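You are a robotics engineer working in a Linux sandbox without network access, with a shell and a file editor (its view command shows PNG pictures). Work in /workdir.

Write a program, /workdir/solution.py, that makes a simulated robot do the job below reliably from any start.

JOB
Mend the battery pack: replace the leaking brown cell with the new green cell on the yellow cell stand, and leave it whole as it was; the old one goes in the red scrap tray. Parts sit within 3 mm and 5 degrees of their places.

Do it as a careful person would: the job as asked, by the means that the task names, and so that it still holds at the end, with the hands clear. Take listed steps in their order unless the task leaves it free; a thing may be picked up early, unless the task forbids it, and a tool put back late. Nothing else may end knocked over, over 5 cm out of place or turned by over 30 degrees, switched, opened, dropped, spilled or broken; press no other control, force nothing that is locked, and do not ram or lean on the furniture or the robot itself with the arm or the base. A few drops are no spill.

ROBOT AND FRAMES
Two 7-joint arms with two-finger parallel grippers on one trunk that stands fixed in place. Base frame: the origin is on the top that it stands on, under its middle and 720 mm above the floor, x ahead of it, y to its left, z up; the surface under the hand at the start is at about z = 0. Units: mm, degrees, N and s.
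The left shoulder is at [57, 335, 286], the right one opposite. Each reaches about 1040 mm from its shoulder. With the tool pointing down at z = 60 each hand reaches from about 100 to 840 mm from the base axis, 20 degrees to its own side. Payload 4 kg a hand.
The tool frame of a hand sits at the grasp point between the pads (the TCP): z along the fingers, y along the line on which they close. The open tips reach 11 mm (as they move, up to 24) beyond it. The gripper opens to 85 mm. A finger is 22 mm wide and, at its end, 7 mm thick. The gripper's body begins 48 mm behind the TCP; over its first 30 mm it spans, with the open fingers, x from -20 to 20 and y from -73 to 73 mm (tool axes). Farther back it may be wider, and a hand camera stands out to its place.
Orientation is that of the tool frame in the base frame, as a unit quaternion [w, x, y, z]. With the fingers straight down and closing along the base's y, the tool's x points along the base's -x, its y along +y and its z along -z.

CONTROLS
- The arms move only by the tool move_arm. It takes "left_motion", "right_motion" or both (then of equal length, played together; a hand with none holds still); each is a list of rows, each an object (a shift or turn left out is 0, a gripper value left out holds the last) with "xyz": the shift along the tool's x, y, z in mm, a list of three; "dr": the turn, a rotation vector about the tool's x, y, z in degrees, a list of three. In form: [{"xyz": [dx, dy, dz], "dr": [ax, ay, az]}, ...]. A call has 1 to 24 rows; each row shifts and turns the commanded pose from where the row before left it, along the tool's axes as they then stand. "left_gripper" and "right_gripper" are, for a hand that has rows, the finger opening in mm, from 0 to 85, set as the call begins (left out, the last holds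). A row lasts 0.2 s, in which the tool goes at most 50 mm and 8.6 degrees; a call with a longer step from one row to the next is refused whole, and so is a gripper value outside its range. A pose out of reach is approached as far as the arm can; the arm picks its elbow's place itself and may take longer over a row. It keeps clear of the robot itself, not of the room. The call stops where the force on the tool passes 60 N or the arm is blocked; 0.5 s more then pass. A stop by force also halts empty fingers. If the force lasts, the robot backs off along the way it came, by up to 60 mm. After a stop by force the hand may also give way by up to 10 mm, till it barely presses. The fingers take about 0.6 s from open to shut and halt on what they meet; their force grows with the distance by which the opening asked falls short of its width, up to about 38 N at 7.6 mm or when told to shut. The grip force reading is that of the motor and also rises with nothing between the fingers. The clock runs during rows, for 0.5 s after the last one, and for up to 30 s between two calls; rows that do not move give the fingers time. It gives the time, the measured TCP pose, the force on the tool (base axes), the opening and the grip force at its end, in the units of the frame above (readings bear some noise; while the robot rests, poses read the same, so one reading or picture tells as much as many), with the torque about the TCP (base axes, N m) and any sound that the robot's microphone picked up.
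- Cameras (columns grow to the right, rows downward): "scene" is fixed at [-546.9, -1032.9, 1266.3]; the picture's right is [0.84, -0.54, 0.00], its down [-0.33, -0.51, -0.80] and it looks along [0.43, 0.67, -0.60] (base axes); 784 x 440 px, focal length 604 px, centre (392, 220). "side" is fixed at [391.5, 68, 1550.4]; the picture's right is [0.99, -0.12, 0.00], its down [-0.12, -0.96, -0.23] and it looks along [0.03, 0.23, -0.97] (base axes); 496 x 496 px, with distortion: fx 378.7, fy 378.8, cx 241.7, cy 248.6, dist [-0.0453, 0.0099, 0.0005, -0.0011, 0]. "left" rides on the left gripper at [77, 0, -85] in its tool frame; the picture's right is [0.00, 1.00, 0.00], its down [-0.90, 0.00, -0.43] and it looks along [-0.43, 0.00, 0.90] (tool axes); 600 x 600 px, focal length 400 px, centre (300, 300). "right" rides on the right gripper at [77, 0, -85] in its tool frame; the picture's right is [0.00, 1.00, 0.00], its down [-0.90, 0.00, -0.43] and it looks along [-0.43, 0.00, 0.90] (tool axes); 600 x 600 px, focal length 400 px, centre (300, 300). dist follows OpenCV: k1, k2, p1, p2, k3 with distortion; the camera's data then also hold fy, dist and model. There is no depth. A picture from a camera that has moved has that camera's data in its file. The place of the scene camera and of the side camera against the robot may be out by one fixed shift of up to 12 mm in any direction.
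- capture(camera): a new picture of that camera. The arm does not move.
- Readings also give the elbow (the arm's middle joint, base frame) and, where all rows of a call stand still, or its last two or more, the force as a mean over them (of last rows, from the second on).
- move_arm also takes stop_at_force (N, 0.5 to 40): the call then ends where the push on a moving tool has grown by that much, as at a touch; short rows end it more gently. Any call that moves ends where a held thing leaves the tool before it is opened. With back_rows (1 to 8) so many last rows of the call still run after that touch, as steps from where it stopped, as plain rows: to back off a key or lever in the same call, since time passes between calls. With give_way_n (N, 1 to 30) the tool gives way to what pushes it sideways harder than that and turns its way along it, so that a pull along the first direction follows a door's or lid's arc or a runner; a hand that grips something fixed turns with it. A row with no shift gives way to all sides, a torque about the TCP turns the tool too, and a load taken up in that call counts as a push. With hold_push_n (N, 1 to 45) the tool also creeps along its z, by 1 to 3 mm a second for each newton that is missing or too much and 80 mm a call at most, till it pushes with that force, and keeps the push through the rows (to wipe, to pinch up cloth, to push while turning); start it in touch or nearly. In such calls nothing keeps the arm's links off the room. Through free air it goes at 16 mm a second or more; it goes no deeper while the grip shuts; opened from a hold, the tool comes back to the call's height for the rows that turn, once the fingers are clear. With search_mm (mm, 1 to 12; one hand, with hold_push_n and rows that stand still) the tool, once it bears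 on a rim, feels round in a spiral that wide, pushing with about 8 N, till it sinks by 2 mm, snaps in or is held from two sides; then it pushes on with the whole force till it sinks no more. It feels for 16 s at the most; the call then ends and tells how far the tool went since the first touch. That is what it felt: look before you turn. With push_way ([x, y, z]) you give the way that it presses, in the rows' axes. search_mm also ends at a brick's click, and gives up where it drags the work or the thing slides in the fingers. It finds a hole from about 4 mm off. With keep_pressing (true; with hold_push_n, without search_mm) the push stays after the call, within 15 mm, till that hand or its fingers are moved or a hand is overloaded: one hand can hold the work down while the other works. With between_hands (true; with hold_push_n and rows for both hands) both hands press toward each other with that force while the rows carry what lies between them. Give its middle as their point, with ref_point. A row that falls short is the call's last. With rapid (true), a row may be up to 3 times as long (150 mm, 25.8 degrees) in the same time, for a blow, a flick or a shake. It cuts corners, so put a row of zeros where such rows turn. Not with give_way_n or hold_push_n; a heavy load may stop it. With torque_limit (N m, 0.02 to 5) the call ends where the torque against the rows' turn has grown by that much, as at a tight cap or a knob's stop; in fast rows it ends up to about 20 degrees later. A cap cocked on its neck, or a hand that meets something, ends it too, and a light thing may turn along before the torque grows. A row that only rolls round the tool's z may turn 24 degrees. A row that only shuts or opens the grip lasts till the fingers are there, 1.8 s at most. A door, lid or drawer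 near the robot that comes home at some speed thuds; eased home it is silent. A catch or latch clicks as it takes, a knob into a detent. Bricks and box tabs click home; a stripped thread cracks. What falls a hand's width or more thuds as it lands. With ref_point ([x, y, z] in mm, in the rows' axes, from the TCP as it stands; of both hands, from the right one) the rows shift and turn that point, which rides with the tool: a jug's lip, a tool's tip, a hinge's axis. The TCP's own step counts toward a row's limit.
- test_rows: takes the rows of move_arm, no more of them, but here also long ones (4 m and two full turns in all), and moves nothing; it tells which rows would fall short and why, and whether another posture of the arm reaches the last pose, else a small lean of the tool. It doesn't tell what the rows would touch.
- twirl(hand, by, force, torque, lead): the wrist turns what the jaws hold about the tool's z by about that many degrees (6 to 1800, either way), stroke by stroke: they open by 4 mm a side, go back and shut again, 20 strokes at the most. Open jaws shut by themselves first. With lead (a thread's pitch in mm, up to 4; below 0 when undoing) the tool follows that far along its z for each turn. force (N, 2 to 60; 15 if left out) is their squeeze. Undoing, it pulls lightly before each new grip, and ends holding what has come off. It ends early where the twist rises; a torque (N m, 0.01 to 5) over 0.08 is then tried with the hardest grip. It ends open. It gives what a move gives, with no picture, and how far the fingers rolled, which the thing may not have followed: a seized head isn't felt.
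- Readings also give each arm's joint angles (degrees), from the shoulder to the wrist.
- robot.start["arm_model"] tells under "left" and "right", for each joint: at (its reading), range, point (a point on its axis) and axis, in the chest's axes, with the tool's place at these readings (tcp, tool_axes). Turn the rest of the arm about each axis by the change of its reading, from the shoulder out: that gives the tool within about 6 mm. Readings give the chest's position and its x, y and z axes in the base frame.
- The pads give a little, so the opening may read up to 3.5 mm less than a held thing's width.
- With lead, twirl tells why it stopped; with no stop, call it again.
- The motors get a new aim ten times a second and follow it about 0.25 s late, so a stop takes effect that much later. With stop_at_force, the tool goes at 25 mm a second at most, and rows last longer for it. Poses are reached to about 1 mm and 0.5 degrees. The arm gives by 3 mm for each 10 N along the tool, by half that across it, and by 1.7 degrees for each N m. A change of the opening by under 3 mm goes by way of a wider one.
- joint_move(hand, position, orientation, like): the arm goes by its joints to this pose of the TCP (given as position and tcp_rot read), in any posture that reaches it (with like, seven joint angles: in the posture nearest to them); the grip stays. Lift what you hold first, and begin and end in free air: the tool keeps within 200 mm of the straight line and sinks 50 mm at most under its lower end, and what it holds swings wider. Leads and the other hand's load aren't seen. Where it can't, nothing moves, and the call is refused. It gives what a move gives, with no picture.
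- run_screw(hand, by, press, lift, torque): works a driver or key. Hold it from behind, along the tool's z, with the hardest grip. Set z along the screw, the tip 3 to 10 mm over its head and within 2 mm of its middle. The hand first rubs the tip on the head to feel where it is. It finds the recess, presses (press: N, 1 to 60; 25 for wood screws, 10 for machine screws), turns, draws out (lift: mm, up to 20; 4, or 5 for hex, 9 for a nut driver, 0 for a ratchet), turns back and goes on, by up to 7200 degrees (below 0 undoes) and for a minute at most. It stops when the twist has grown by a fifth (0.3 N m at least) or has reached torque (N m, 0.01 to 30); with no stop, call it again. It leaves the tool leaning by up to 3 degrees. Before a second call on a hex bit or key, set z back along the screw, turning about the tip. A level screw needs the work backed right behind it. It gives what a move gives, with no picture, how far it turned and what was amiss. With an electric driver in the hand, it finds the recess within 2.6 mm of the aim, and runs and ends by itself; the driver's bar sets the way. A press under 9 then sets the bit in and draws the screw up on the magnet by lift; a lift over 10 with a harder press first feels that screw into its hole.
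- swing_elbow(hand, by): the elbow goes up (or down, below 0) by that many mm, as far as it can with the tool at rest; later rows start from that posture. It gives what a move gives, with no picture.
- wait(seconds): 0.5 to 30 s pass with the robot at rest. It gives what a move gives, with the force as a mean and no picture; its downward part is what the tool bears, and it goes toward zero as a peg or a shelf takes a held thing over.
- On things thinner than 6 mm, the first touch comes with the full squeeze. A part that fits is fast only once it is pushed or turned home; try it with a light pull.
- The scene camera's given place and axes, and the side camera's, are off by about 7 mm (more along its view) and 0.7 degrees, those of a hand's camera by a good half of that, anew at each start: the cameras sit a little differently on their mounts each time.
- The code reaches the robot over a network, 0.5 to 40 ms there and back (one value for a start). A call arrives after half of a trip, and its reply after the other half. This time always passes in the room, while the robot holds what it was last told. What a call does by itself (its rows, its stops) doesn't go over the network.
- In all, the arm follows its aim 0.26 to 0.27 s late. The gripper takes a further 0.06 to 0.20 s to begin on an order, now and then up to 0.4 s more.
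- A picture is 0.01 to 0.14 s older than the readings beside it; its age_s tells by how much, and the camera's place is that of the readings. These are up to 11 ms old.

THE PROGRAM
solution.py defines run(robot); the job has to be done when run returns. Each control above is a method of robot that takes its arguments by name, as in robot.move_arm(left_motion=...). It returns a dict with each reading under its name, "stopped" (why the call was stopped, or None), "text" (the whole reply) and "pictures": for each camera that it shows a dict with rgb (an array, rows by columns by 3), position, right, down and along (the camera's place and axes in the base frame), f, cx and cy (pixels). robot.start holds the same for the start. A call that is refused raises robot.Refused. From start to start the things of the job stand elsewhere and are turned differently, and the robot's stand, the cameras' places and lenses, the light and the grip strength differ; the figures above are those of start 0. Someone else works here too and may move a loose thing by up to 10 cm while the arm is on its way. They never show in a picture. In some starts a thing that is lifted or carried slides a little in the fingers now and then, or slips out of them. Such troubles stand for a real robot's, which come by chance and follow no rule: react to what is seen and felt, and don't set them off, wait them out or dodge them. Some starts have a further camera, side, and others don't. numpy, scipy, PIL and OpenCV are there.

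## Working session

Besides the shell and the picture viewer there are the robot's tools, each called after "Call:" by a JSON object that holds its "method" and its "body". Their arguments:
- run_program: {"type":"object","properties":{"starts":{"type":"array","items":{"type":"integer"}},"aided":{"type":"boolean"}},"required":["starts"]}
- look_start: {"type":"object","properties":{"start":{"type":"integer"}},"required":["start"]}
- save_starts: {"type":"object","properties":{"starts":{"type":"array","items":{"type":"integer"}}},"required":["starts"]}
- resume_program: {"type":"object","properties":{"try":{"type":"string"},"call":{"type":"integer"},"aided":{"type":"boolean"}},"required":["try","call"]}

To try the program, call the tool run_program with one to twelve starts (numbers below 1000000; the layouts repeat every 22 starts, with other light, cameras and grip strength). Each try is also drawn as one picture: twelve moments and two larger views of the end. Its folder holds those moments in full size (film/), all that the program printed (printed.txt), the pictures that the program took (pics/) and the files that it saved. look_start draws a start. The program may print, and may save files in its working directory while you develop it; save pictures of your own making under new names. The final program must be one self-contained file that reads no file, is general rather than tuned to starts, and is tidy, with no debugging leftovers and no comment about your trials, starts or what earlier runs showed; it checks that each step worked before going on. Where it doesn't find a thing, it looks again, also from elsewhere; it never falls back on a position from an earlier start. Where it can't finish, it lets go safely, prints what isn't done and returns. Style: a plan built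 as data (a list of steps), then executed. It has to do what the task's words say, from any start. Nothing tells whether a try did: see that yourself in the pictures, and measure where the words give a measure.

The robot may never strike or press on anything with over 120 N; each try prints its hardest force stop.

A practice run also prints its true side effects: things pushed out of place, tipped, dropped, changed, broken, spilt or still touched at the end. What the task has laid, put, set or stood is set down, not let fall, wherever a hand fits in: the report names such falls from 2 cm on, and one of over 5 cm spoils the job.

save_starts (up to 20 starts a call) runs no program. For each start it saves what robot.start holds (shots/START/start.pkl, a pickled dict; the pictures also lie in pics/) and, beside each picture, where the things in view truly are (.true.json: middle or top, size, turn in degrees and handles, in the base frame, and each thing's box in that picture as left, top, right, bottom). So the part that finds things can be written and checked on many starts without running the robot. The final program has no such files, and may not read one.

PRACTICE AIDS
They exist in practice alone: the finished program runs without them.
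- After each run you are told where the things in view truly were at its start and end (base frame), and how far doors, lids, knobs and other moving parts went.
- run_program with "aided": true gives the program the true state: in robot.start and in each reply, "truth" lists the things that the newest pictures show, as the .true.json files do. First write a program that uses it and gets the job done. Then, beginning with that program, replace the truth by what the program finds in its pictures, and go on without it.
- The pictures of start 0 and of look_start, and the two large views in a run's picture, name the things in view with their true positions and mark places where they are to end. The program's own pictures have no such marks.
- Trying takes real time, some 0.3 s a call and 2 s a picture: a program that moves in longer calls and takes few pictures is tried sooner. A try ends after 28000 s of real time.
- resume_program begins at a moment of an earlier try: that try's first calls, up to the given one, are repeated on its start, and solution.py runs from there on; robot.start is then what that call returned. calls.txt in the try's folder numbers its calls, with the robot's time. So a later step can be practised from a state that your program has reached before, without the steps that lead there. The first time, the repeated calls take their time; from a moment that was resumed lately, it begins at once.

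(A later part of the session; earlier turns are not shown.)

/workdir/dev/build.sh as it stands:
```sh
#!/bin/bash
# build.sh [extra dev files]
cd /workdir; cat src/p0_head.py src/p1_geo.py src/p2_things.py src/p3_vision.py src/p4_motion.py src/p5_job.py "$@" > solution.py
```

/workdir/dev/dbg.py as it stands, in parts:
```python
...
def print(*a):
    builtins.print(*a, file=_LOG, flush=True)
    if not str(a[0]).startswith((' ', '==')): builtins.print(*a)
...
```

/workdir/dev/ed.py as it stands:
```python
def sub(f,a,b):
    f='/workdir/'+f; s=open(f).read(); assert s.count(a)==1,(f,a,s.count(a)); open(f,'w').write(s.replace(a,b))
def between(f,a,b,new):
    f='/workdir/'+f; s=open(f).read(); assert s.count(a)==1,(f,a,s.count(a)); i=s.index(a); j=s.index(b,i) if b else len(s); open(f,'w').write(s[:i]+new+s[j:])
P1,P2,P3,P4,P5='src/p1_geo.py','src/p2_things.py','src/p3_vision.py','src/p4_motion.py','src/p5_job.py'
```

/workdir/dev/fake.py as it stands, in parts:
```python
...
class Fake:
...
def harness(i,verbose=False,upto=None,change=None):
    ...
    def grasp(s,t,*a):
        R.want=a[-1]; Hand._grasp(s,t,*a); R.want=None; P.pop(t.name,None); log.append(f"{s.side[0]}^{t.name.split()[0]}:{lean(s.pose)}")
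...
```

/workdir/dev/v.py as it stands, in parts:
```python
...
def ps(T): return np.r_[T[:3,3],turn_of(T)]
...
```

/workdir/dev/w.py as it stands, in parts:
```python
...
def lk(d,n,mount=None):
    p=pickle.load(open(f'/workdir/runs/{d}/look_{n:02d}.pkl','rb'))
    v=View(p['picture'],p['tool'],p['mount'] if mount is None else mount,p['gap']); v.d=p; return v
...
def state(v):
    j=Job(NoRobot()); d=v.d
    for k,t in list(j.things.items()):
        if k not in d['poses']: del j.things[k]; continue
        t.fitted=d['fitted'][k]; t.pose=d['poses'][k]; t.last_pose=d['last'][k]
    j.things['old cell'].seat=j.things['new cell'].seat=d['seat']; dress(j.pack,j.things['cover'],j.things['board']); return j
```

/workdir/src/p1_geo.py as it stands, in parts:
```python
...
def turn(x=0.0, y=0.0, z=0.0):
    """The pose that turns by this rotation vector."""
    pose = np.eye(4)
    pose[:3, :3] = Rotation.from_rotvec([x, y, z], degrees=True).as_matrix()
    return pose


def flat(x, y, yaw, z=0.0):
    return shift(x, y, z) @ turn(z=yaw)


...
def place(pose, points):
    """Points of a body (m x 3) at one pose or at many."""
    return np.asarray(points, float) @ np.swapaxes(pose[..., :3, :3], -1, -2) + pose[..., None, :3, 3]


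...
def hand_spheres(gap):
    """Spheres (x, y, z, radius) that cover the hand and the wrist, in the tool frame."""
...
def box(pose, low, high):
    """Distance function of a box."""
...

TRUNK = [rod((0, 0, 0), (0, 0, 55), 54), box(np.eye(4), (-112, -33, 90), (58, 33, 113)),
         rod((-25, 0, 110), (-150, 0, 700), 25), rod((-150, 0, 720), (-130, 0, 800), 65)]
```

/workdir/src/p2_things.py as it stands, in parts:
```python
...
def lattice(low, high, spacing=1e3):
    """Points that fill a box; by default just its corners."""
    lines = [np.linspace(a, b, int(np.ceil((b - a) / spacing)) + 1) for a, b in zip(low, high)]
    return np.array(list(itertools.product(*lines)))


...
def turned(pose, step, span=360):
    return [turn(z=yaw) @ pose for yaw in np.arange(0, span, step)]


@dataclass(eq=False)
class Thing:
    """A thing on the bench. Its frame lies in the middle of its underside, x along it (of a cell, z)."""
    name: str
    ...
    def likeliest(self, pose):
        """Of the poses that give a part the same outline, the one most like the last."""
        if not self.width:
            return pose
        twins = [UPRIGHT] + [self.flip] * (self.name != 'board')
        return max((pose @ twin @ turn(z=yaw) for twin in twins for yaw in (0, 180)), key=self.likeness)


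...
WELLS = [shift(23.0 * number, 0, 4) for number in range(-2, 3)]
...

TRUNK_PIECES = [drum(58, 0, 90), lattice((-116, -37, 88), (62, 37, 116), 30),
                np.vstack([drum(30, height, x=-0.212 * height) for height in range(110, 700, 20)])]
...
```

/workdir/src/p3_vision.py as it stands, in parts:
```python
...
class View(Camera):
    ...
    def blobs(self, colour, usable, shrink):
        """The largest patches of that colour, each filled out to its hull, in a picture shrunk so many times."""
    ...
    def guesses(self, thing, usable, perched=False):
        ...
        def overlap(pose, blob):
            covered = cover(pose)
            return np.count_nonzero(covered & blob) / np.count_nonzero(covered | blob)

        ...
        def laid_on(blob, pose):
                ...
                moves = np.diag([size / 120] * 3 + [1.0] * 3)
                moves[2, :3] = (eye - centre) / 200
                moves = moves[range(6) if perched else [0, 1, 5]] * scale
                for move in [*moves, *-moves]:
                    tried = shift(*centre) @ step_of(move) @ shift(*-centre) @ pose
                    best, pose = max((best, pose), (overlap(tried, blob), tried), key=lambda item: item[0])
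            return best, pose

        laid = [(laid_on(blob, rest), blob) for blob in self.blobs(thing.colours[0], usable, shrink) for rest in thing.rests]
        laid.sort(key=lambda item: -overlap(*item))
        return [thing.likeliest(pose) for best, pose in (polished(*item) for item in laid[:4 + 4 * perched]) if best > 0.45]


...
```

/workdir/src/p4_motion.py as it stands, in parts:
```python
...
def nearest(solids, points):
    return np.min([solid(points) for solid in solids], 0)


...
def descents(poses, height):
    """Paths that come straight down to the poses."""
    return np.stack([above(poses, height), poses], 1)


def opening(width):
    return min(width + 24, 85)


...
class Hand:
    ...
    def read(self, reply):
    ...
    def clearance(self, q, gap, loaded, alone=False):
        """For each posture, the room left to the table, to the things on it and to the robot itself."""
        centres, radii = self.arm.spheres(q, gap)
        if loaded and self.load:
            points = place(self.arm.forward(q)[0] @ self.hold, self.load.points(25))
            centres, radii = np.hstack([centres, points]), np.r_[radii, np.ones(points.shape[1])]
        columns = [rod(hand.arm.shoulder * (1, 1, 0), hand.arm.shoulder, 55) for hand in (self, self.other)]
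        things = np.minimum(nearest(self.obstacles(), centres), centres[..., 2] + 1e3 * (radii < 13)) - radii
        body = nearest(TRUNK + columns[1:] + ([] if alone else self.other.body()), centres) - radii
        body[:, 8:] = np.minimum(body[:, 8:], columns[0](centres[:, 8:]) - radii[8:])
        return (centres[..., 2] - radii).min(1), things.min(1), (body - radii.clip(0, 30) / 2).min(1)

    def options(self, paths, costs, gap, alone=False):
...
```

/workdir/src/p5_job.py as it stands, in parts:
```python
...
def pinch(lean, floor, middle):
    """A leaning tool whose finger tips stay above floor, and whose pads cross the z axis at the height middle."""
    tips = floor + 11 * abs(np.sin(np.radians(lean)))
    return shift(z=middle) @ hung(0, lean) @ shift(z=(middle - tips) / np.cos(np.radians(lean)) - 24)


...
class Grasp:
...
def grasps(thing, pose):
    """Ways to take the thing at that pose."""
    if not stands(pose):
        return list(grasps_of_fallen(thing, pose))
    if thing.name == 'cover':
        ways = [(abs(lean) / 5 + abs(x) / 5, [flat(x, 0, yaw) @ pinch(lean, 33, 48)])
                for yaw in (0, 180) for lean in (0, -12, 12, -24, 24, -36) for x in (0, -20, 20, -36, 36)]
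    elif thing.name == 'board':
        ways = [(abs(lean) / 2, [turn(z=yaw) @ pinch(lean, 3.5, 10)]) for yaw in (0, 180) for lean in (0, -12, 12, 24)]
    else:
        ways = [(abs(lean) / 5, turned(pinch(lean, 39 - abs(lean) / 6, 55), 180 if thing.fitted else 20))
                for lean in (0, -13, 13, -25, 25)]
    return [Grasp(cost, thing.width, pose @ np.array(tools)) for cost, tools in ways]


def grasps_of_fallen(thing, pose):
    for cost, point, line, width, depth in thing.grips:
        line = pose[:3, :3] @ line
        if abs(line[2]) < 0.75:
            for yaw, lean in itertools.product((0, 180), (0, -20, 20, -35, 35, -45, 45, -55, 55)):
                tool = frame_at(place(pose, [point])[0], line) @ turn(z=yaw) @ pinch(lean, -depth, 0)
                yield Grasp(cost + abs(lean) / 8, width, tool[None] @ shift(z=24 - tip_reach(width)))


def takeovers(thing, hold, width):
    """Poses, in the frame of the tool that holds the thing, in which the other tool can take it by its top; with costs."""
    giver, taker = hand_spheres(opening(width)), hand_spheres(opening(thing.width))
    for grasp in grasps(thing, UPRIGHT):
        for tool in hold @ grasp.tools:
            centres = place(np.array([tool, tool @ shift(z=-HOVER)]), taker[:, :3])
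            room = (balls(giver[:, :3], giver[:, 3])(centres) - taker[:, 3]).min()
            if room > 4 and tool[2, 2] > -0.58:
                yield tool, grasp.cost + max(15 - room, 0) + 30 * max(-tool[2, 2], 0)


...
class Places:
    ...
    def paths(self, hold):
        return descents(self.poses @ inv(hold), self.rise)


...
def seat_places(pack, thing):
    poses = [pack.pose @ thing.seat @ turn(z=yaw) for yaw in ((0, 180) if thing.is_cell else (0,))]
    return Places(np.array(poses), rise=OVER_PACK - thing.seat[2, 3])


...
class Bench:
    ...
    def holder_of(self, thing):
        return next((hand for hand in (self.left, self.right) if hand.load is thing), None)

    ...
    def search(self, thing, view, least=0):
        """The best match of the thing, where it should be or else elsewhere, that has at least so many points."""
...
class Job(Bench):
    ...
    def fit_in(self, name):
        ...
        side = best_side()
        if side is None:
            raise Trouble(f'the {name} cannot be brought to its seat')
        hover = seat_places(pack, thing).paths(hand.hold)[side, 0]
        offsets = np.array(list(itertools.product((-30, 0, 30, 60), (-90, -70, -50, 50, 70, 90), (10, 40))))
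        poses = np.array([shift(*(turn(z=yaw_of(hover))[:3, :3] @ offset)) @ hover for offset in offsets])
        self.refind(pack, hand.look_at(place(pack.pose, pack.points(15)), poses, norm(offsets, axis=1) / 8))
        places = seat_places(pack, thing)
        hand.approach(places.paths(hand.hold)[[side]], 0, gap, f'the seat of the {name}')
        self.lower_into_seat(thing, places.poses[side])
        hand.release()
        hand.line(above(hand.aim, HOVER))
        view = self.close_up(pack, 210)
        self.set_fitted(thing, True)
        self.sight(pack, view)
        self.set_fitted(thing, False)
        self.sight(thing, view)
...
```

View /workdir/dev/m.png

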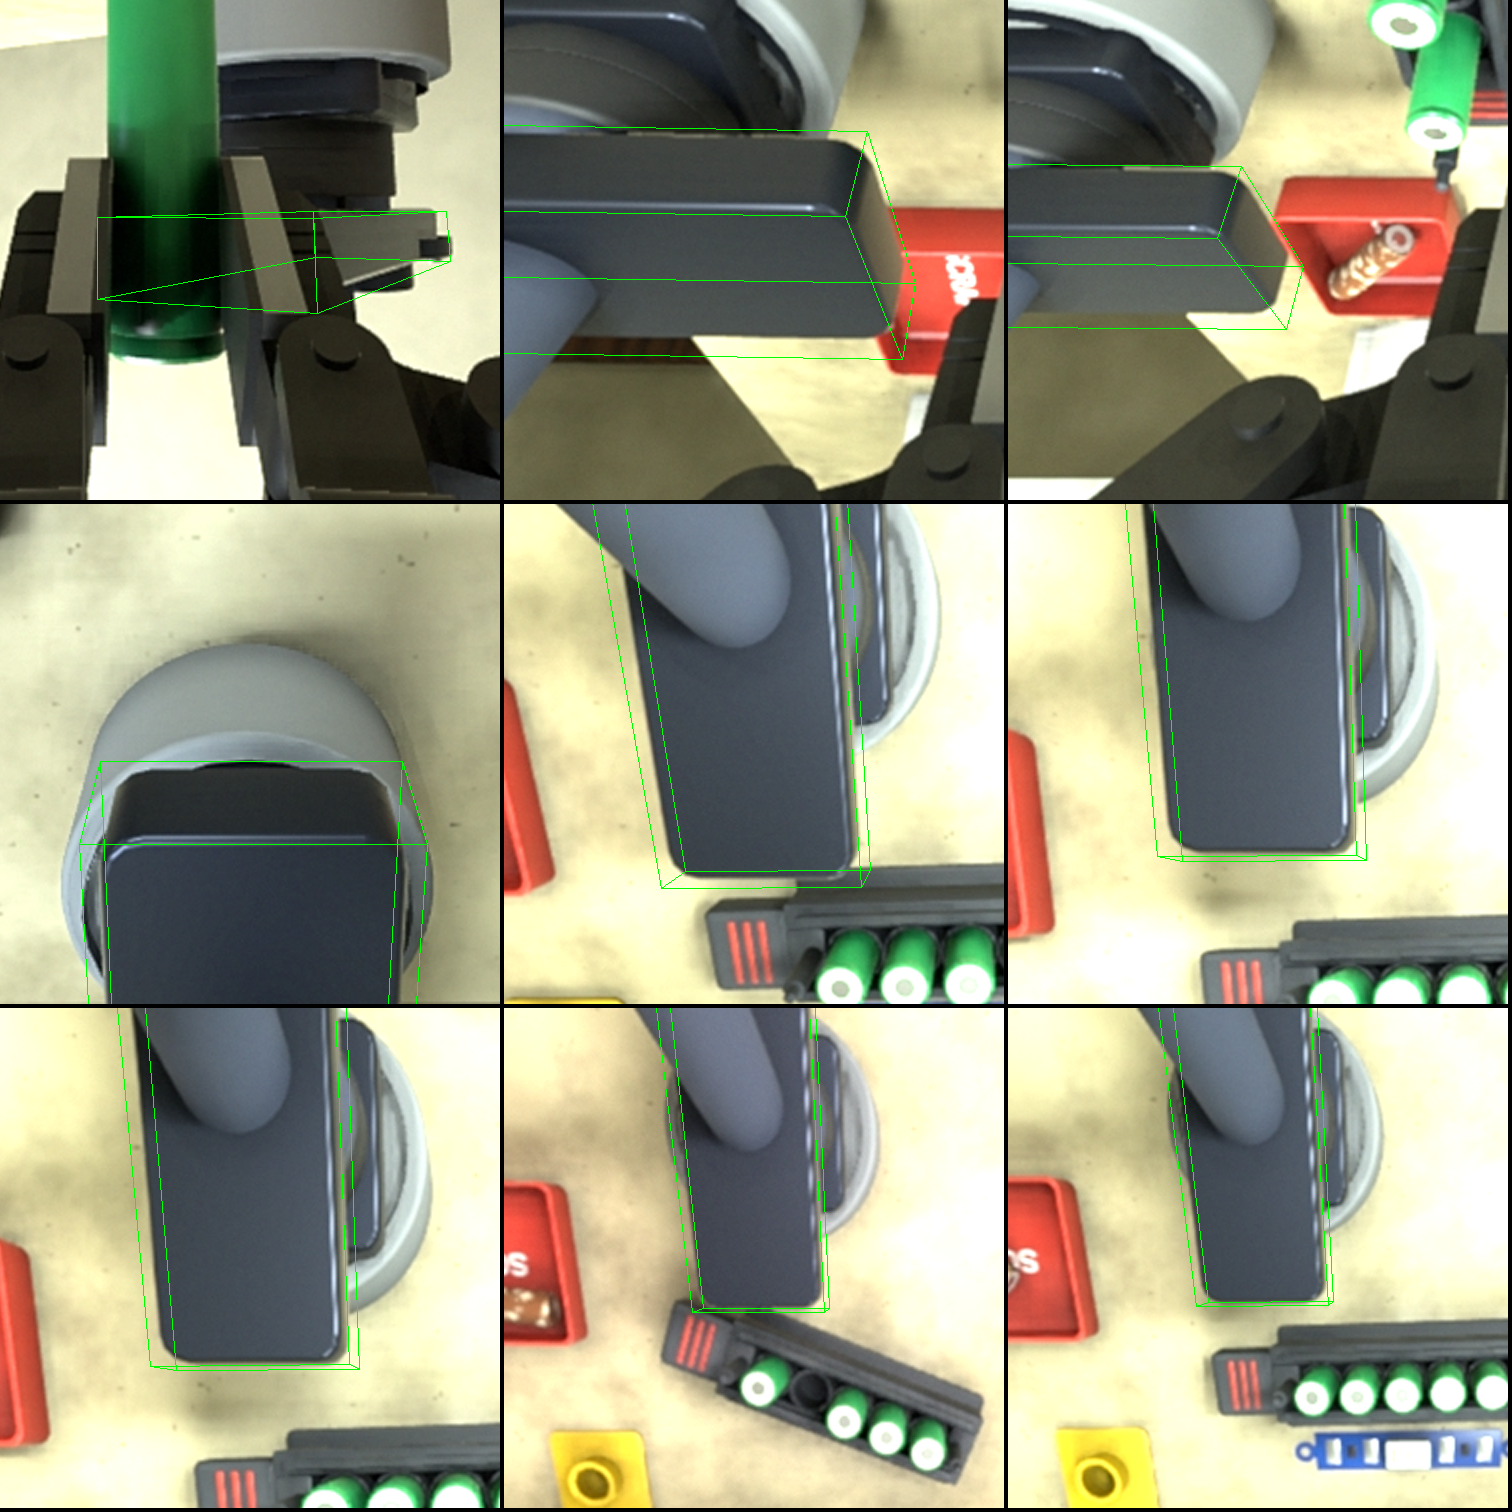

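```bash
cd /workdir; cat > dev/t.py <<'E'
exec(open('/workdir/dev/ed.py').read())
sub(P1,"box(np.eye(4), (-112, -33, 90), (58, 33, 113))","box(np.eye(4), (-112, -27, 90), (74, 27, 111))")
sub(P2,"lattice((-116, -37, 88), (62, 37, 116), 30)","lattice((-116, -33, 88), (80, 33, 114), 30)")
between(P3,"        laid = [(laid_on(blob, rest), blob)","\n\n@dataclass",'''        for blob in self.blobs(thing.colours[0], usable, shrink):
            laid = sorted((laid_on(blob, rest) for rest in thing.rests), key=lambda pose: -overlap(pose, blob))
            for best, pose in (polished(pose, blob) for pose in laid[:6 if perched else 4]):
                if best > 0.45:
                    yield thing.likeliest(pose)
''')
E
python3 dev/t.py; cat > dev/t.py <<'E'
exec(open('/workdir/dev/w.py').read())
for d,ns in (('033_start1',(19,24,25,28,29)),('033_start5',(29,32,38,39))):
  for n in ns:
    v=lk(d,n); j=state(v); j.pack.pose=None; j.pack.last_pose=None; t=time.time()
    m=j.search(j.pack,v); print(d,n,j.pack.colours[0],m and (round(m.share,2),m.count,ps(m.pose)),round(time.time()-t,1))
E
python3 dev/t.py; (python3 dev/fake.py 0 1 2 3 4 5 6 7 8 9 10 > dev/fa.txt 2>&1 & python3 dev/fake.py 11 12 13 14 15 16 17 18 19 20 21 > dev/fb.txt 2>&1; wait); cat dev/fa.txt dev/fb.txt | cut -c1-260
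```

```text
033_start1 19 dark (np.float64(0.98), np.int64(241), array([ 132. ,   31.9,   -0. ,   -0. ,   -0. , -111.5])) 0.6
033_start1 24 dark None 0.0
033_start1 25 dark None 0.2
033_start1 28 dark None 0.6
033_start1 29 dark (np.float64(0.93), np.int64(191), array([ 131.9,   31.9,   -0. ,   -0. ,   -0. , -111.6])) 0.4
033_start5 29 dark (np.float64(1.0), np.int64(171), array([120.4,  59.3,  -0. ,   0. ,   0. , -88.5])) 0.5
033_start5 32 dark None 0.6
033_start5 38 dark (np.float64(0.94), np.int64(171), array([121.4,  58.7,  -0. ,   0. ,   0. , -88.6])) 0.6
033_start5 39 dark (np.float64(0.9), np.int64(160), array([121.9,  58.7,  -0. ,   0. ,   0. , -88.6])) 0.5
0 cpu16 sim280 c146 p36 hold56 l^cover:0 v315,-200l0t0h93 r^board:0 v90,150l0t0h114 r^old:13 v36,-198l49t62h104 r^new:13 v149,43l13t0h102 r^board:0 v155,65l0t0h112 r^cover:0 v155,65l0t0h102 r^cover:0 v155,65l0t0h0
1 cpu11 sim169 c80 p21 hold44 l^cover:0 v315,-250l0t0h97 r^board:12 v115,175l12t0h114 !!put the leaking cell in the scrap tray: no grasp takes the old cell to its place !!put the leaking cell in the scrap tray: no grasp takes the old cell to its place !!put th
2 cpu20 sim358 c175 p40 hold44 l^cover:12 v390,-225l12t0h99 r^board:0 v215,250l0t0h114 r^old:13 v36,-198l49t62h109 r^new:35 v265,-225l55t0h55 r^new:13 v175,109l13t0h102 r^board:0 v159,125l0t0h102 r^cover:0 v159,125l0t0h117 r^cover:0 v159,125l0t0h0
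3 cpu18 sim273 c149 p36 hold44 l^cover:12 v340,-225l12t0h104 r^board:0 v90,125l0t0h114 r^old:13 v36,-198l49t62h103 r^new:0 v175,164l0t0h102 r^board:0 v174,187l0t0h106 r^cover:0 v174,187l0t0h140 r^cover:0 v174,187l0t0h0
4 cpu18 sim342 c157 p36 hold56 l^cover:36 v340,-175l36t0h96 r^board:12 v90,125l12t0h114 r^old:25 v108,-23l37t62h97 r^new:13 v121,211l13t0h102 r^board:12 v99,217l12t0h102 r^cover:0 v99,217l0t0h102 r^cover:0 v99,217l0t0h0
5 cpu17 sim282 c145 p36 hold44 l^cover:0 v365,-150l0t0h104 r^board:12 v215,75l12t0h114 r^old:25 v36,-198l37t62h107 r^new:25 v122,38l25t0h102 r^board:12 v121,61l12t0h102 r^cover:0 v121,61l0t0h102 r^cover:0 v121,61l0t0h0
6 cpu18 sim318 c152 p36 hold56 l^cover:24 v315,-250l24t0h99 r^board:12 v215,300l12t0h118 r^old:25 v132,34l37t62h105 r^new:13 v117,194l13t0h102 r^board:12 v95,202l12t0h132 r^cover:0 v95,202l0t0h102 r^cover:0 v95,202l0t0h0
7 cpu17 sim279 c146 p36 hold44 l^cover:12 v365,-125l12t0h101 r^board:0 v90,125l0t0h114 r^old:13 v36,-198l49t62h103 r^new:25 v187,120l25t0h102 r^board:0 v190,143l0t0h102 r^cover:0 v190,143l0t0h109 r^cover:0 v190,143l0t0h0
8 cpu23 sim306 c154 p36 hold44 l^cover:0 v315,-250l0t0h123 r^board:0 v215,150l0t0h114 r^old:13 v36,-198l49t62h112 r^new:13 v148,56l13t0h102 r^board:0 v132,72l0t0h102 r^cover:0 v132,72l0t0h117 r^cover:0 v132,72l0t0h0
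9 cpu19 sim313 c150 p36 hold44 l^cover:12 v315,-250l12t0h101 r^board:0 v40,150l0t0h114 r^old:13 v36,-198l49t62h108 r^new:0 v170,155l0t0h102 r^board:0 v152,170l0t0h102 r^cover:0 v152,170l0t0h102 r^cover:0 v152,170l0t0h0
10 cpu21 sim322 c165 p36 hold32 r^cover:0 v340,-250l0t0h102 r^board:0 v165,100l0t0h114 r^old:13 v36,-198l49t62h106 r^new:0 v112,174l0t0h102 r^board:0 v126,192l0t0h132 r^cover:0 v126,192l0t0h211 r^cover:0 v126,192l0t0h0
11 cpu14 sim286 c146 p36 hold44 l^cover:0 v315,-250l0t0h94 r^board:0 v265,-125l0t0h114 r^old:13 v36,-198l49t62h120 r^new:0 v197,35l0t0h111 r^board:0 v201,58l0t0h102 r^cover:0 v201,58l0t0h113 r^cover:0 v201,58l0t0h0
12 cpu23 sim373 c192 p44 hold44 l^cover:12 v315,-200l12t0h96 r^board:0 v40,175l0t0h114 r^old:13 v36,-198l49t62h111 r^new:35 v174,-197l35t90h82 r^new:45 v340,-300l45t0h63 r^new:0 v152,105l0t0h146 r^board:0 v145,127l0t0h103 r^cover:0 v145,127l0t0h137 r^cover:0 v
13 cpu17 sim311 c153 p36 hold56 l^cover:0 v315,-225l0t0h102 r^board:0 v115,150l0t0h114 r^old:13 v36,-198l49t62h108 r^new:13 v147,22l13t0h110 r^board:0 v161,41l0t0h102 r^cover:0 v161,41l0t0h107 r^cover:0 v161,41l0t0h0
14 cpu17 sim312 c164 p36 hold44 l^cover:12 v365,-175l12t0h108 r^board:0 v340,-300l0t0h261 r^old:13 v36,-198l49t62h112 r^new:13 v113,89l13t0h104 r^board:0 v108,111l0t0h133 r^cover:0 v108,111l0t0h118 r^cover:0 v108,111l0t0h0
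15 cpu18 sim299 c151 p36 hold56 l^cover:24 v340,-225l24t0h98 r^board:0 v65,150l0t0h114 r^old:13 v36,-198l49t62h109 r^new:0 v173,191l0t0h102 r^board:0 v154,204l0t0h102 r^cover:0 v154,204l0t0h102 r^cover:0 v154,204l0t0h0
16 cpu17 sim289 c148 p36 hold32 l^cover:24 v340,-175l24t0h93 r^board:0 v190,25l0t0h114 r^old:13 v36,-198l49t62h110 r^new:0 v95,158l0t0h102 r^board:0 v118,160l0t0h102 r^cover:0 v118,160l0t0h132 r^cover:0 v118,160l0t0h0
17 cpu20 sim323 c155 p36 hold56 l^cover:24 v315,-225l24t0h96 r^board:0 v40,175l0t0h114 r^old:13 v36,-198l49t62h111 r^new:0 v125,152l0t0h102 r^board:0 v132,174l0t0h102 r^cover:12 v132,174l12t0h109 r^cover:0 v132,174l0t0h0
18 cpu22 sim316 c156 p36 hold56 l^cover:12 v365,-200l12t0h129 r^board:0 v190,125l0t0h114 r^old:25 v36,-198l37t62h99 r^new:25 v140,27l25t0h102 r^board:0 v126,46l0t0h102 r^cover:12 v126,46l12t0h118 r^cover:24 v126,46l24t0h0
19 cpu17 sim298 c148 p36 hold44 l^cover:0 v340,-225l0t0h102 r^board:0 v115,125l0t0h114 r^old:13 v36,-198l49t62h108 r^new:0 v200,29l0t0h102 r^board:0 v202,52l0t0h102 r^cover:0 v202,52l0t0h107 r^cover:0 v202,52l0t0h0
20 cpu17 sim273 c154 p36 hold44 l^cover:12 v315,-250l12t0h100 r^board:0 v240,100l0t0h114 r^old:13 v36,-198l49t62h108 r^new:0 v144,120l0t0h102 r^board:0 v141,143l0t0h102 r^cover:0 v141,143l0t0h108 r^cover:0 v141,143l0t0h0
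21 cpu20 sim289 c153 p36 hold44 l^cover:24 v365,-150l24t0h104 r^board:0 v65,150l0t0h114 r^old:13 v36,-198l49t62h126 r^new:13 v196,166l13t0h116 r^board:0 v198,189l0t0h106 r^cover:0 v198,189l0t0h132 r^cover:0 v198,189l0t0h0
```

```bash
cd /workdir; cat > dev/t.py <<'E'
exec(open('/workdir/dev/fake.py').read().split("if __name__")[0])
import builtins
for i in (1,5,13,18):
  j=harness(i,upto=7); c=j.things['old cell']
  for well in (0,2,3,4):
    pose=j.pack.pose@WELLS[well]; c.seat=WELLS[well]; out=[]
    for g in grasps(c,pose):
      r=[]
      for gap in (42,30,18):
        S=hand_spheres(gap); P=place(descents(g.tools,88),S[:,:3]); d=(nearest(TRUNK,P)-S[:,3]); r.append(round(d.min((1,2)).max()))
      out.append(r)
    builtins.print(i,well,pose[:2,3],out)
E
python3 dev/t.py | cut -c1-200
```

```text
1 cpu12 sim143 c68 p16 hold44 l^cover:0 v315,-250l0t0h97 r^board:12 v115,175l12t0h114
1 0 [148.  74.] [[52, 53, 53], [62, 62, 62], [62, 63, 64], [67, 69, 71], [67, 69, 71]]
1 2 [132.  31.] [[9, 9, 10], [17, 19, 21], [17, 19, 21], [24, 26, 28], [24, 26, 28]]
1 3 [124.  10.] [[-5, -5, -4], [-2, 0, 1], [-2, 0, 1], [3, 7, 10], [3, 7, 10]]
1 4 [116. -12.] [[-13, -8, -8], [-10, -7, -7], [-10, -7, -7], [-9, -8, -5], [-9, -8, -5]]
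5 cpu12 sim136 c69 p16 hold44 l^cover:0 v365,-150l0t0h104 r^board:12 v215,75l12t0h114
5 0 [119. 107.] [[54, 54, 54], [61, 61, 61], [69, 70, 71], [73, 74, 76], [73, 74, 76]]
5 2 [121.  61.] [[14, 16, 16], [24, 25, 27], [24, 25, 27], [31, 32, 33], [31, 32, 33]]
5 3 [122.  38.] [[-6, -5, -5], [1, 4, 6], [1, 4, 6], [8, 10, 13], [8, 10, 13]]
5 4 [123.  15.] [[-8, -6, -6], [-7, -7, -6], [-7, -7, -6], [-8, -6, -6], [-8, -6, -6]]
13 cpu12 sim135 c66 p16 hold56 l^cover:0 v315,-225l0t0h102 r^board:0 v115,150l0t0h114
13 0 [188.  78.] [[81, 81, 81], [81, 81, 81], [101, 101, 101], [101, 101, 101], [104, 106, 107]]
13 2 [161.  41.] [[47, 48, 48], [56, 58, 60], [56, 58, 60], [63, 65, 66], [63, 65, 66]]
13 3 [147.  22.] [[25, 26, 27], [35, 37, 39], [35, 37, 39], [41, 43, 46], [41, 43, 46]]
13 4 [134.   4.] [[6, 7, 10], [15, 17, 18], [15, 17, 18], [21, 24, 27], [21, 24, 27]]
18 cpu15 sim153 c73 p16 hold56 l^cover:12 v365,-200l12t0h129 r^board:0 v190,125l0t0h114
18 0 [99. 83.] [[11, 13, 15], [21, 23, 25], [21, 23, 25], [27, 30, 33], [27, 30, 33]]
18 2 [126.  46.] [[-1, 0, 2], [5, 7, 9], [5, 7, 9], [11, 13, 15], [11, 13, 15]]
18 3 [140.  27.] [[10, 13, 15], [18, 20, 23], [18, 20, 23], [24, 26, 29], [24, 26, 29]]
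18 4 [153.   9.] [[23, 26, 27], [31, 34, 36], [31, 34, 36], [38, 40, 43], [38, 40, 43]]
```

```bash
cd /workdir; cat > dev/t.py <<'E'
exec(open('/workdir/dev/ed.py').read())
sub(P4,"return min(width + 24, 85)","return width + 14")
sub(P4,'''        body = nearest(TRUNK + columns[1:] + ([] if alone else self.other.body()), centres) - radii
        body[:, 8:] = np.minimum(body[:, 8:], columns[0](centres[:, 8:]) - radii[8:])
        return (centres[..., 2] - radii).min(1), things.min(1), (body - radii.clip(0, 30) / 2).min(1)
''','''        arms = nearest(columns[1:] + ([] if alone else self.other.body()), centres)
        arms[:, 8:] = np.minimum(arms[:, 8:], columns[0](centres[:, 8:]))
        body = np.minimum(arms - radii.clip(0, 30) / 2, nearest(TRUNK, centres) - (radii - 15).clip(0, 15)) - radii
        return (centres[..., 2] - radii).min(1), things.min(1), body.min(1)
''')
between(P5,"    if thing.name == 'cover':\n        ways = ","\n\ndef grasps_of_fallen",'''    if thing.name == 'cover':
        ways = [(abs(lean) / 5 + abs(x) / 5 + 3 * higher, 42, [flat(x, 0, yaw, higher) @ pinch(lean, 33, 48)])
                for yaw in (0, 180) for lean in (0, -12, 12, -24, 24, -36) for x in (0, -20, 20, -36, 36)
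                for higher in (0, 8)[:2 - thing.fitted]]
    elif thing.name == 'board':
        ways = [(abs(lean) / 2 + cost, width, [turn(z=yaw + spun) @ pinch(lean, 3.5, 10)])
                for cost, width, yaw in ((0, 16, 0), (30, 26, 90)) for spun in (0, 180) for lean in (0, -12, 12, 24)]
    else:
        ways = [(abs(lean) / 5, 18, turned(pinch(lean, 39 - abs(lean) / 6, 55), 180 if thing.fitted else 20))
                for lean in (0, -13, 13, -25, 25, -35, 35)]
    return [Grasp(cost, width, pose @ np.array(tools)) for cost, width, tools in ways]
''')
E
python3 dev/t.py; grep -n "thing.width\|cover.width" src/*.py | cut -c1-170
```

```text
src/p5_job.py:60:    giver, taker = hand_spheres(opening(width)), hand_spheres(opening(thing.width))
src/p5_job.py:213:        believed = thing.pose if thing.width else thing.last_pose
src/p5_job.py:219:            if thing.width and view.calibrated and not settled():
src/p5_job.py:365:            ease = np.max([self.right.ease(descents(poses[cheapest] @ inv(rest) @ tool, HOVER), opening(thing.width))
src/p5_job.py:429:        gap, meetings = opening(thing.width), []
src/p5_job.py:446:        left.grasp(thing, right.pose @ right.hold, path[1], thing.width)
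src/p5_job.py:509:        rise, gap = OVER_PACK - cover.seat[2, 3], opening(cover.width)
src/p5_job.py:545:        puller.fingers(opening(cover.width))
src/p5_job.py:556:        puller.grasp(cover, self.pose_of(cover), pull, cover.width)
src/p5_job.py:626:        holder, gap = self.holder_of(thing), opening(thing.width)
```

```bash
cd /workdir; cat > dev/t.py <<'E'
exec(open('/workdir/dev/ed.py').read())
sub(P5,'''            if room > 4 and tool[2, 2] > -0.58:''','''            if room > 4 and tool[2, 2] > -0.58 and grasp.width == thing.width:''')
sub(P5,'''        holder, gap = self.holder_of(thing), opening(thing.width)

        def best_side():
            return hand.best(seat_places(pack, thing).paths(hand.hold), 0, gap)[1]
''','''        holder = self.holder_of(thing)

        def best_side():
            return hand.best(seat_places(pack, thing).paths(hand.hold), 0, opening(hand.width))[1]
''')
sub(P5,"[[side]], 0, gap, f'the seat of the {name}')","[[side]], 0, opening(hand.width), f'the seat of the {name}')")
E
python3 dev/t.py; (python3 dev/fake.py 0 1 2 3 4 5 6 7 8 9 10 > dev/fa.txt 2>&1 & python3 dev/fake.py 11 12 13 14 15 16 17 18 19 20 21 > dev/fb.txt 2>&1; wait); cat dev/fa.txt dev/fb.txt | cut -c1-230
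```

```text
0 cpu20 sim274 c141 p36 hold56 l^cover:0 v315,-200l0t0h93 r^board:0 v90,150l0t0h114 r^old:13 v36,-198l49t62h104 r^new:0 v149,43l0t0h102 r^board:0 v155,65l0t0h111 r^cover:0 v155,65l0t0h102 r^cover:0 v155,65l0t0h0
1 cpu20 sim288 c150 p36 hold44 l^cover:0 v315,-250l0t0h96 r^board:12 v90,150l12t0h118 r^old:35 v60,-216l27t62h114 r^new:13 v124,10l13t0h147 r^board:12 v132,31l12t0h112 r^cover:0 v132,31l0t0h102 r^cover:0 v132,31l0t0h0
2 cpu25 sim352 c173 p40 hold44 l^cover:12 v390,-225l12t0h99 r^board:0 v215,250l0t0h114 r^old:13 v36,-198l49t62h109 r^new:35 v265,-225l55t0h46 r^new:13 v175,109l13t0h102 r^board:0 v159,125l0t0h102 r^cover:0 v159,125l0t0h128 r^cover
3 cpu22 sim273 c148 p36 hold44 l^cover:12 v340,-225l12t0h104 r^board:0 v90,125l0t0h114 r^old:13 v36,-198l49t62h103 r^new:0 v175,164l0t0h102 r^board:0 v174,187l0t0h102 r^cover:0 v174,187l0t0h111 r^cover:0 v174,187l0t0h0
4 cpu22 sim339 c158 p36 hold56 l^cover:36 v340,-175l36t0h96 r^board:12 v65,125l12t0h114 r^old:25 v108,-23l37t62h127 r^new:13 v121,211l13t0h102 r^board:12 v99,217l12t0h102 r^cover:0 v99,217l0t0h102 r^cover:0 v99,217l0t0h0
5 cpu20 sim281 c144 p36 hold44 l^cover:0 v365,-150l0t0h104 r^board:0 v215,75l0t0h114 r^old:25 v36,-198l37t62h107 r^new:25 v122,38l25t0h102 r^board:0 v121,61l0t0h102 r^cover:0 v121,61l0t0h102 r^cover:0 v121,61l0t0h0
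6 cpu20 sim323 c156 p36 hold56 l^cover:24 v315,-250l24t0h99 r^board:12 v215,300l12t0h114 r^old:25 v132,34l37t62h109 r^new:13 v117,194l13t0h102 r^board:12 v95,202l12t0h132 r^cover:12 v95,202l12t0h102 r^cover:12 v95,202l12t0h0
7 cpu18 sim282 c148 p36 hold44 l^cover:12 v365,-125l12t0h101 r^board:0 v90,125l0t0h114 r^old:13 v36,-198l49t62h103 r^new:25 v187,120l25t0h102 r^board:0 v190,143l0t0h102 r^cover:0 v190,143l0t0h102 r^cover:0 v190,143l0t0h0
8 cpu20 sim305 c152 p36 hold44 l^cover:0 v315,-250l0t0h123 r^board:0 v215,150l0t0h114 r^old:13 v36,-198l49t62h112 r^new:13 v148,56l13t0h102 r^board:0 v132,72l0t0h102 r^cover:0 v132,72l0t0h120 r^cover:0 v132,72l0t0h0
9 cpu19 sim296 c146 p36 hold44 l^cover:12 v315,-250l12t0h101 r^board:0 v65,125l0t0h114 r^old:13 v36,-198l49t62h99 r^new:0 v170,155l0t0h102 r^board:0 v152,170l0t0h102 r^cover:0 v152,170l0t0h102 r^cover:0 v152,170l0t0h0
10 cpu21 sim323 c165 p36 hold32 r^cover:0 v340,-250l0t0h102 r^board:0 v165,100l0t0h114 r^old:13 v36,-198l49t62h106 r^new:0 v112,174l0t0h102 r^board:0 v126,192l0t0h132 r^cover:0 v126,192l0t0h168 r^cover:0 v126,192l0t0h0
11 cpu17 sim287 c146 p36 hold44 l^cover:0 v315,-250l0t0h94 r^board:0 v265,-125l0t0h114 r^old:13 v36,-198l49t62h120 r^new:0 v197,35l0t0h111 r^board:0 v201,58l0t0h102 r^cover:0 v201,58l0t0h113 r^cover:0 v201,58l0t0h0
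12 cpu29 sim372 c195 p44 hold44 l^cover:12 v315,-200l12t0h96 r^board:0 v40,150l0t0h114 r^old:13 v36,-198l49t62h109 r^new:35 v174,-197l35t90h82 r^new:45 v340,-300l45t0h63 r^new:0 v152,105l0t0h146 r^board:0 v145,127l0t0h103 r^cover:
13 cpu21 sim308 c150 p36 hold56 l^cover:0 v315,-225l0t0h102 r^board:0 v115,150l0t0h114 r^old:13 v36,-198l49t62h108 r^new:13 v147,22l13t0h102 r^board:0 v161,41l0t0h114 r^cover:0 v161,41l0t0h109 r^cover:0 v161,41l0t0h0
14 cpu21 sim311 c163 p36 hold44 l^cover:12 v365,-175l12t0h108 r^board:0 v340,-300l0t0h261 r^old:13 v36,-198l49t62h112 r^new:13 v113,89l13t0h104 r^board:0 v108,111l0t0h133 r^cover:0 v108,111l0t0h118 r^cover:0 v108,111l0t0h0
15 cpu23 sim307 c151 p36 hold56 l^cover:24 v340,-225l24t0h98 r^board:0 v65,150l0t0h114 r^old:13 v36,-198l49t62h109 r^new:0 v173,191l0t0h102 r^board:0 v154,204l0t0h102 r^cover:0 v154,204l0t0h102 r^cover:0 v154,204l0t0h0
16 cpu20 sim292 c148 p36 hold32 l^cover:24 v340,-175l24t0h95 r^board:0 v190,25l0t0h114 r^old:13 v36,-198l49t62h113 r^new:0 v95,158l0t0h102 r^board:0 v118,160l0t0h102 r^cover:0 v118,160l0t0h132 r^cover:0 v118,160l0t0h0
17 cpu18 sim297 c150 p36 hold56 l^cover:24 v315,-225l24t0h96 r^board:0 v215,50l0t0h114 r^old:13 v36,-198l49t62h111 r^new:0 v125,152l0t0h102 r^board:0 v132,174l0t0h102 r^cover:12 v132,174l12t0h108 r^cover:0 v132,174l0t0h0
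18 cpu22 sim317 c156 p36 hold56 l^cover:12 v365,-200l12t0h129 r^board:0 v190,125l0t0h114 r^old:25 v36,-198l37t62h96 r^new:25 v140,27l25t0h104 r^board:0 v126,46l0t0h102 r^cover:12 v126,46l12t0h102 r^cover:12 v126,46l12t0h0
19 cpu18 sim289 c148 p36 hold44 l^cover:0 v340,-225l0t0h102 r^board:0 v115,100l0t0h114 r^old:13 v36,-198l49t62h108 r^new:0 v200,29l0t0h102 r^board:0 v202,52l0t0h102 r^cover:0 v202,52l0t0h116 r^cover:0 v202,52l0t0h0
20 cpu17 sim269 c151 p36 hold44 l^cover:12 v315,-250l12t0h100 r^board:0 v240,100l0t0h114 r^old:13 v36,-198l49t62h103 r^new:0 v144,120l0t0h104 r^board:0 v141,143l0t0h102 r^cover:0 v141,143l0t0h114 r^cover:0 v141,143l0t0h0
21 cpu21 sim292 c156 p36 hold44 l^cover:24 v365,-150l24t0h104 r^board:0 v65,150l0t0h114 r^old:13 v36,-198l49t62h126 r^new:13 v196,166l13t0h132 r^board:0 v198,189l0t0h102 r^cover:0 v198,189l0t0h206 r^cover:0 v198,189l0t0h0
```

```bash
cd /workdir; dev/build.sh && python3 -c "import solution" && wc -l solution.py && tail -3 solution.py
```

```text
1797 solution.py
            print('Not done: ' + '; '.join(title for title, *_ in PLAN[number:]))
            return
    print('The pack is mended.')
```

Call:
{"method": "run_program", "body": {"starts": [23,58,27]}}

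```text
start 23: the program ran to its end; ended at 373 s after 207 calls; force stops 0; side effects: none; picture: runs/034_start23/film.png
truly, at the start (base frame, mm): battery pack case middle [126.0, 15.0, 39.0], turned -111.0 degrees; green cell middle [242.0, -5.0, 33.0], turned 158.0 degrees; pack cover middle [132.0, 31.0, 61.0], turned -111.0 degrees; red scrap tray top [60.0, -170.0, 3.0], turned -90.0 degrees; leaflet middle [396.0, 69.0, 133.0], turned -88.0 degrees; yellow cell stand middle [180.0, -125.0, 10.0], turned -90.0 degrees
truly, at the end (base frame, mm): battery pack case middle [124.0, 15.0, 39.0], turned -112.0 degrees; green cell middle [51.0, -190.0, 12.0], turned -3.0 degrees; green cell middle [122.0, 9.0, 37.0], turned 32.0 degrees; pack cover middle [131.0, 31.0, 61.0], turned -113.0 degrees; leaking brown cell middle [70.0, -182.0, 12.0], turned 178.0 degrees; red scrap tray top [60.0, -171.0, 3.0], turned -90.0 degrees; alcohol bottle cap middle [280.0, -660.0, 117.0], turned 90.0 degrees; parts washing cup middle [320.0, -560.0, 25.0], turned 90.0 degrees; cleaning alcohol bottle middle [280.0, -660.0, 58.0], turned 90.0 degrees; dusting brush middle [148.0, -515.0, 4.0], turned 10.0 degrees; blackened fuse middle [150.0, -400.0, 3.0], turned 100.0 degrees
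truly, parts that move: spares drawer slides from 0 (shut) to 280 (open) mm: 0 at the start, 0 to 0 on the way, 0 at the end; tool drawer slides from 0 (shut) to 280 (open) mm: 0 at the start, 0 to 0 on the way, 0 at the end
fit the new cell: the right hand cannot reach the seat of the new cell
The pack is mended.

start 58: the program ran to its end; ended at 404 s after 231 calls; force stops 0; side effects: none; picture: runs/034_start58/film.png
truly, at the start (base frame, mm): battery pack case middle [111.0, 94.0, 39.0], turned -78.0 degrees; green cell middle [177.0, -189.0, 33.0], turned 112.0 degrees; pack cover middle [108.0, 111.0, 61.0], turned -78.0 degrees; red scrap tray top [60.0, -170.0, 3.0], turned -90.0 degrees; leaflet middle [311.0, 147.0, 133.0], turned -97.0 degrees; yellow cell stand middle [180.0, -125.0, 10.0], turned -90.0 degrees
truly, at the end (base frame, mm): battery pack case middle [109.0, 95.0, 39.0], turned -80.0 degrees; green cell middle [109.0, 89.0, 37.0], turned 174.0 degrees; blue contact board middle [106.0, 112.0, 76.0], turned -80.0 degrees; pack cover middle [175.0, 48.0, 28.0], turned -93.0 degrees; leaking brown cell middle [52.0, -184.0, 12.0], turned 141.0 degrees; red scrap tray top [60.0, -170.0, 3.0], turned -90.0 degrees; alcohol bottle cap middle [280.0, -660.0, 117.0], turned 90.0 degrees; parts washing cup middle [320.0, -560.0, 25.0], turned 90.0 degrees; cleaning alcohol bottle middle [280.0, -660.0, 58.0], turned 90.0 degrees; dusting brush middle [148.0, -515.0, 4.0], turned 10.0 degrees; blackened fuse middle [150.0, -400.0, 3.0], turned 100.0 degrees
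truly, parts that move: spares drawer slides from 0 (shut) to 280 (open) mm: 0 at the start, 0 to 0 on the way, 0 at the end; tool drawer slides from 0 (shut) to 280 (open) mm: 0 at the start, 0 to 0 on the way, 0 at the end
fit the new cell: the new cell is not in its seat
fit the cover: the right arm has lost the cover
fit the cover: the cover is not where it was
fit the cover: the cover is not where it was
fit the cover: the cover is not where it was
fit the cover: the cover is not where it was
fit the cover: the cover is not where it was
Not done: fit the cover; press the cover home and try it; take the hands away

start 27: the program ran to its end; ended at 338 s after 191 calls; force stops 0; side effects: none; picture: runs/034_start27/film.png
truly, at the start (base frame, mm): battery pack case middle [121.0, 44.0, 39.0], turned -88.0 degrees; green cell middle [153.0, -203.0, 33.0], turned -57.0 degrees; pack cover middle [121.0, 61.0, 61.0], turned -88.0 degrees; red scrap tray top [60.0, -170.0, 3.0], turned -90.0 degrees; leaflet middle [393.0, 188.0, 133.0], turned -78.0 degrees; yellow cell stand middle [180.0, -125.0, 10.0], turned -90.0 degrees
truly, at the end (base frame, mm): battery pack case middle [120.0, 44.0, 39.0], turned -89.0 degrees; green cell middle [119.0, 38.0, 37.0], turned -45.0 degrees; pack cover middle [119.0, 61.0, 61.0], turned -89.0 degrees; leaking brown cell middle [51.0, -185.0, 12.0], turned 140.0 degrees; red scrap tray top [60.0, -170.0, 3.0], turned -90.0 degrees; alcohol bottle cap middle [280.0, -660.0, 117.0], turned 90.0 degrees; parts washing cup middle [320.0, -560.0, 25.0], turned 90.0 degrees; cleaning alcohol bottle middle [280.0, -660.0, 58.0], turned 90.0 degrees; dusting brush middle [148.0, -515.0, 4.0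], turned 10.0 degrees; blackened fuse middle [150.0, -400.0, 3.0], turned 100.0 degrees
truly, parts that move: spares drawer slides from 0 (shut) to 280 (open) mm: 0 at the start, 0 to 0 on the way, 0 at the end; tool drawer slides from 0 (shut) to 280 (open) mm: 0 at the start, 0 to 0 on the way, 0 at the end
The pack is mended.
```

View /workdir/runs/034_start23/film.png

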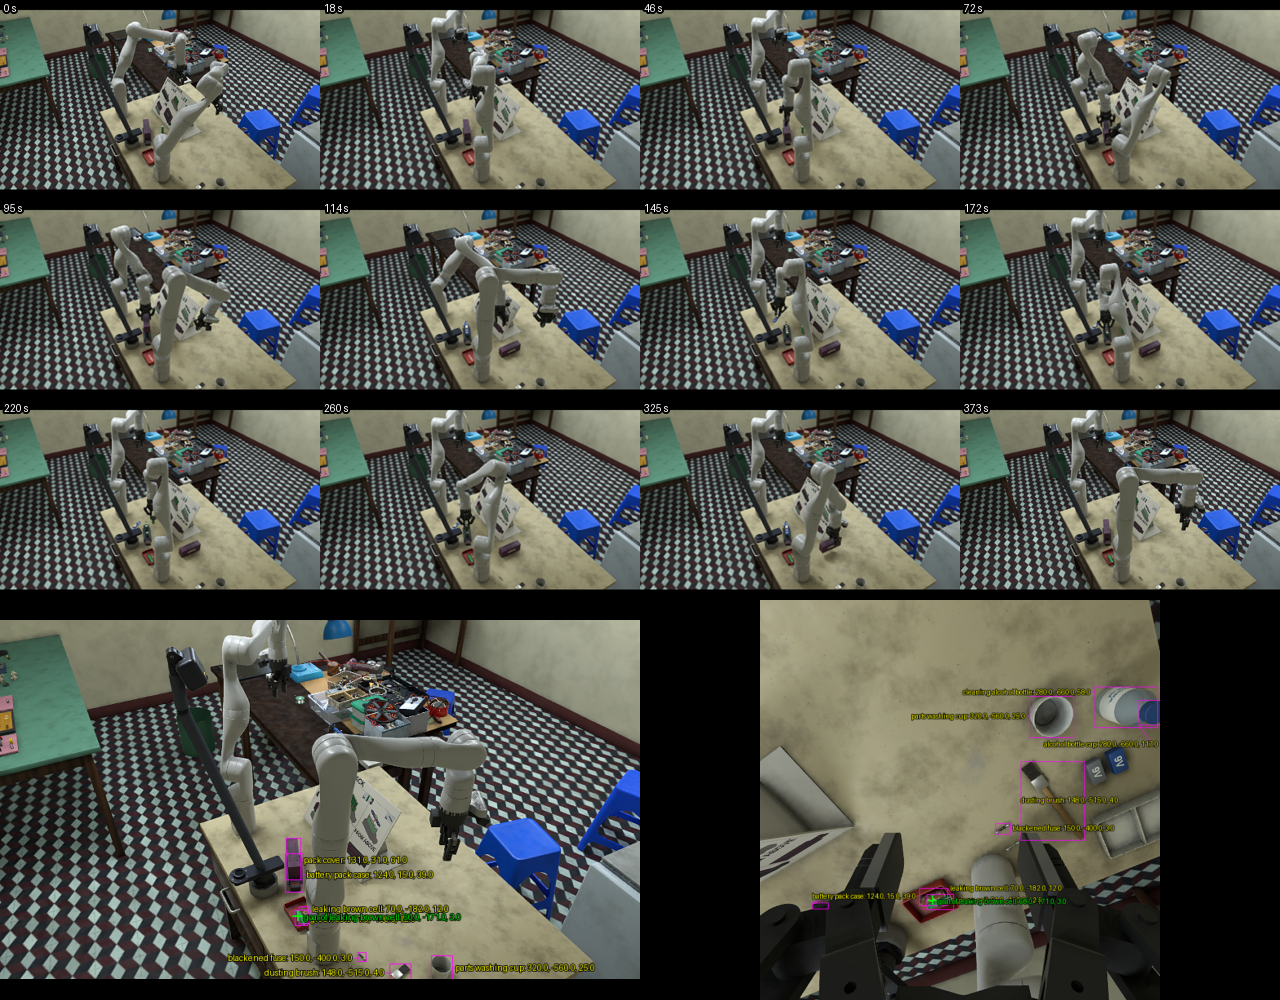

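```bash
cd /workdir; ls runs/034_start23/pics | tr '\n' ' ' | cut -c1-1500; echo; ls runs/034_start58/pics | grep png | tr '\n' ' '; grep -n "left the" runs/034_start58/calls.txt | cut -c1-300; head -5 runs/034_start58/calls.txt | cut -c1-200
```

```text
000_left.json 000_left.png 000_right.json 000_right.png 000_scene.json 000_scene.png 000_side.json 000_side.png 011_right.json 011_right.png 013_right.json 013_right.png 017_right.json 017_right.png 019_right.json 019_right.png 022_right.json 022_right.png 026_right.json 026_right.png 028_right.json 028_right.png 030_right.json 030_right.png 033_right.json 033_right.png 046_left.json 046_left.png 057_left.json 057_left.png 067_left.json 067_left.png 087_right.json 087_right.png 093_right.json 093_right.png 098_right.json 098_right.png 107_right.json 107_right.png 112_right.json 112_right.png 118_right.json 118_right.png 123_right.json 123_right.png 131_right.json 131_right.png 134_right.json 134_right.png 138_right.json 138_right.png 143_right.json 143_right.png 146_right.json 146_right.png 149_right.json 149_right.png 157_right.json 157_right.png 160_right.json 160_right.png 166_right.json 166_right.png 169_right.json 169_right.png 178_right.json 178_right.png 180_right.json 180_right.png 184_right.json 184_right.png 189_right.json 189_right.png 194_right.json 194_right.png 201_right.json 201_right.png 205_right.json 205_right.png 208_right.json 208_right.png 214_right.json 214_right.png 219_right.json 219_right.png 228_right.json 228_right.png 231_right.json 231_right.png 

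000_left.png 000_right.png 000_scene.png 000_side.png 009_right.png 012_right.png 015_right.png 018_right.png 021_right.png 024_right.png 026_right.png 030_right.png 032_right.png 045_left.png 056_left.png 069_left.png 089_right.png 095_right.png 099_right.png 109_right.png 112_right.png 118_right.png 124_right.png 132_right.png 135_right.png 139_right.png 144_right.png 148_right.png 159_right.png 162_right.png 165_right.png 168_right.png 172_right.png 178_right.png 182_right.png 190_right.png 195_right.png 199_right.png 204_right.png 206_right.png 213_right.png 215_right.png 218_right.png 223_right.png 225_right.png 227_right.png 229_right.png 233_right.png 236_right.png 238_right.png 241_right.png 246_right.png 248_right.png 251_right.png 253_right.png 257_right.png 261_right.png 263_right.png 266_right.png 1 1.3 s move_arm
2 2.4 s move_arm
3 3.2 s move_arm
4 4.9 s move_arm
5 7.0 s joint_move
```

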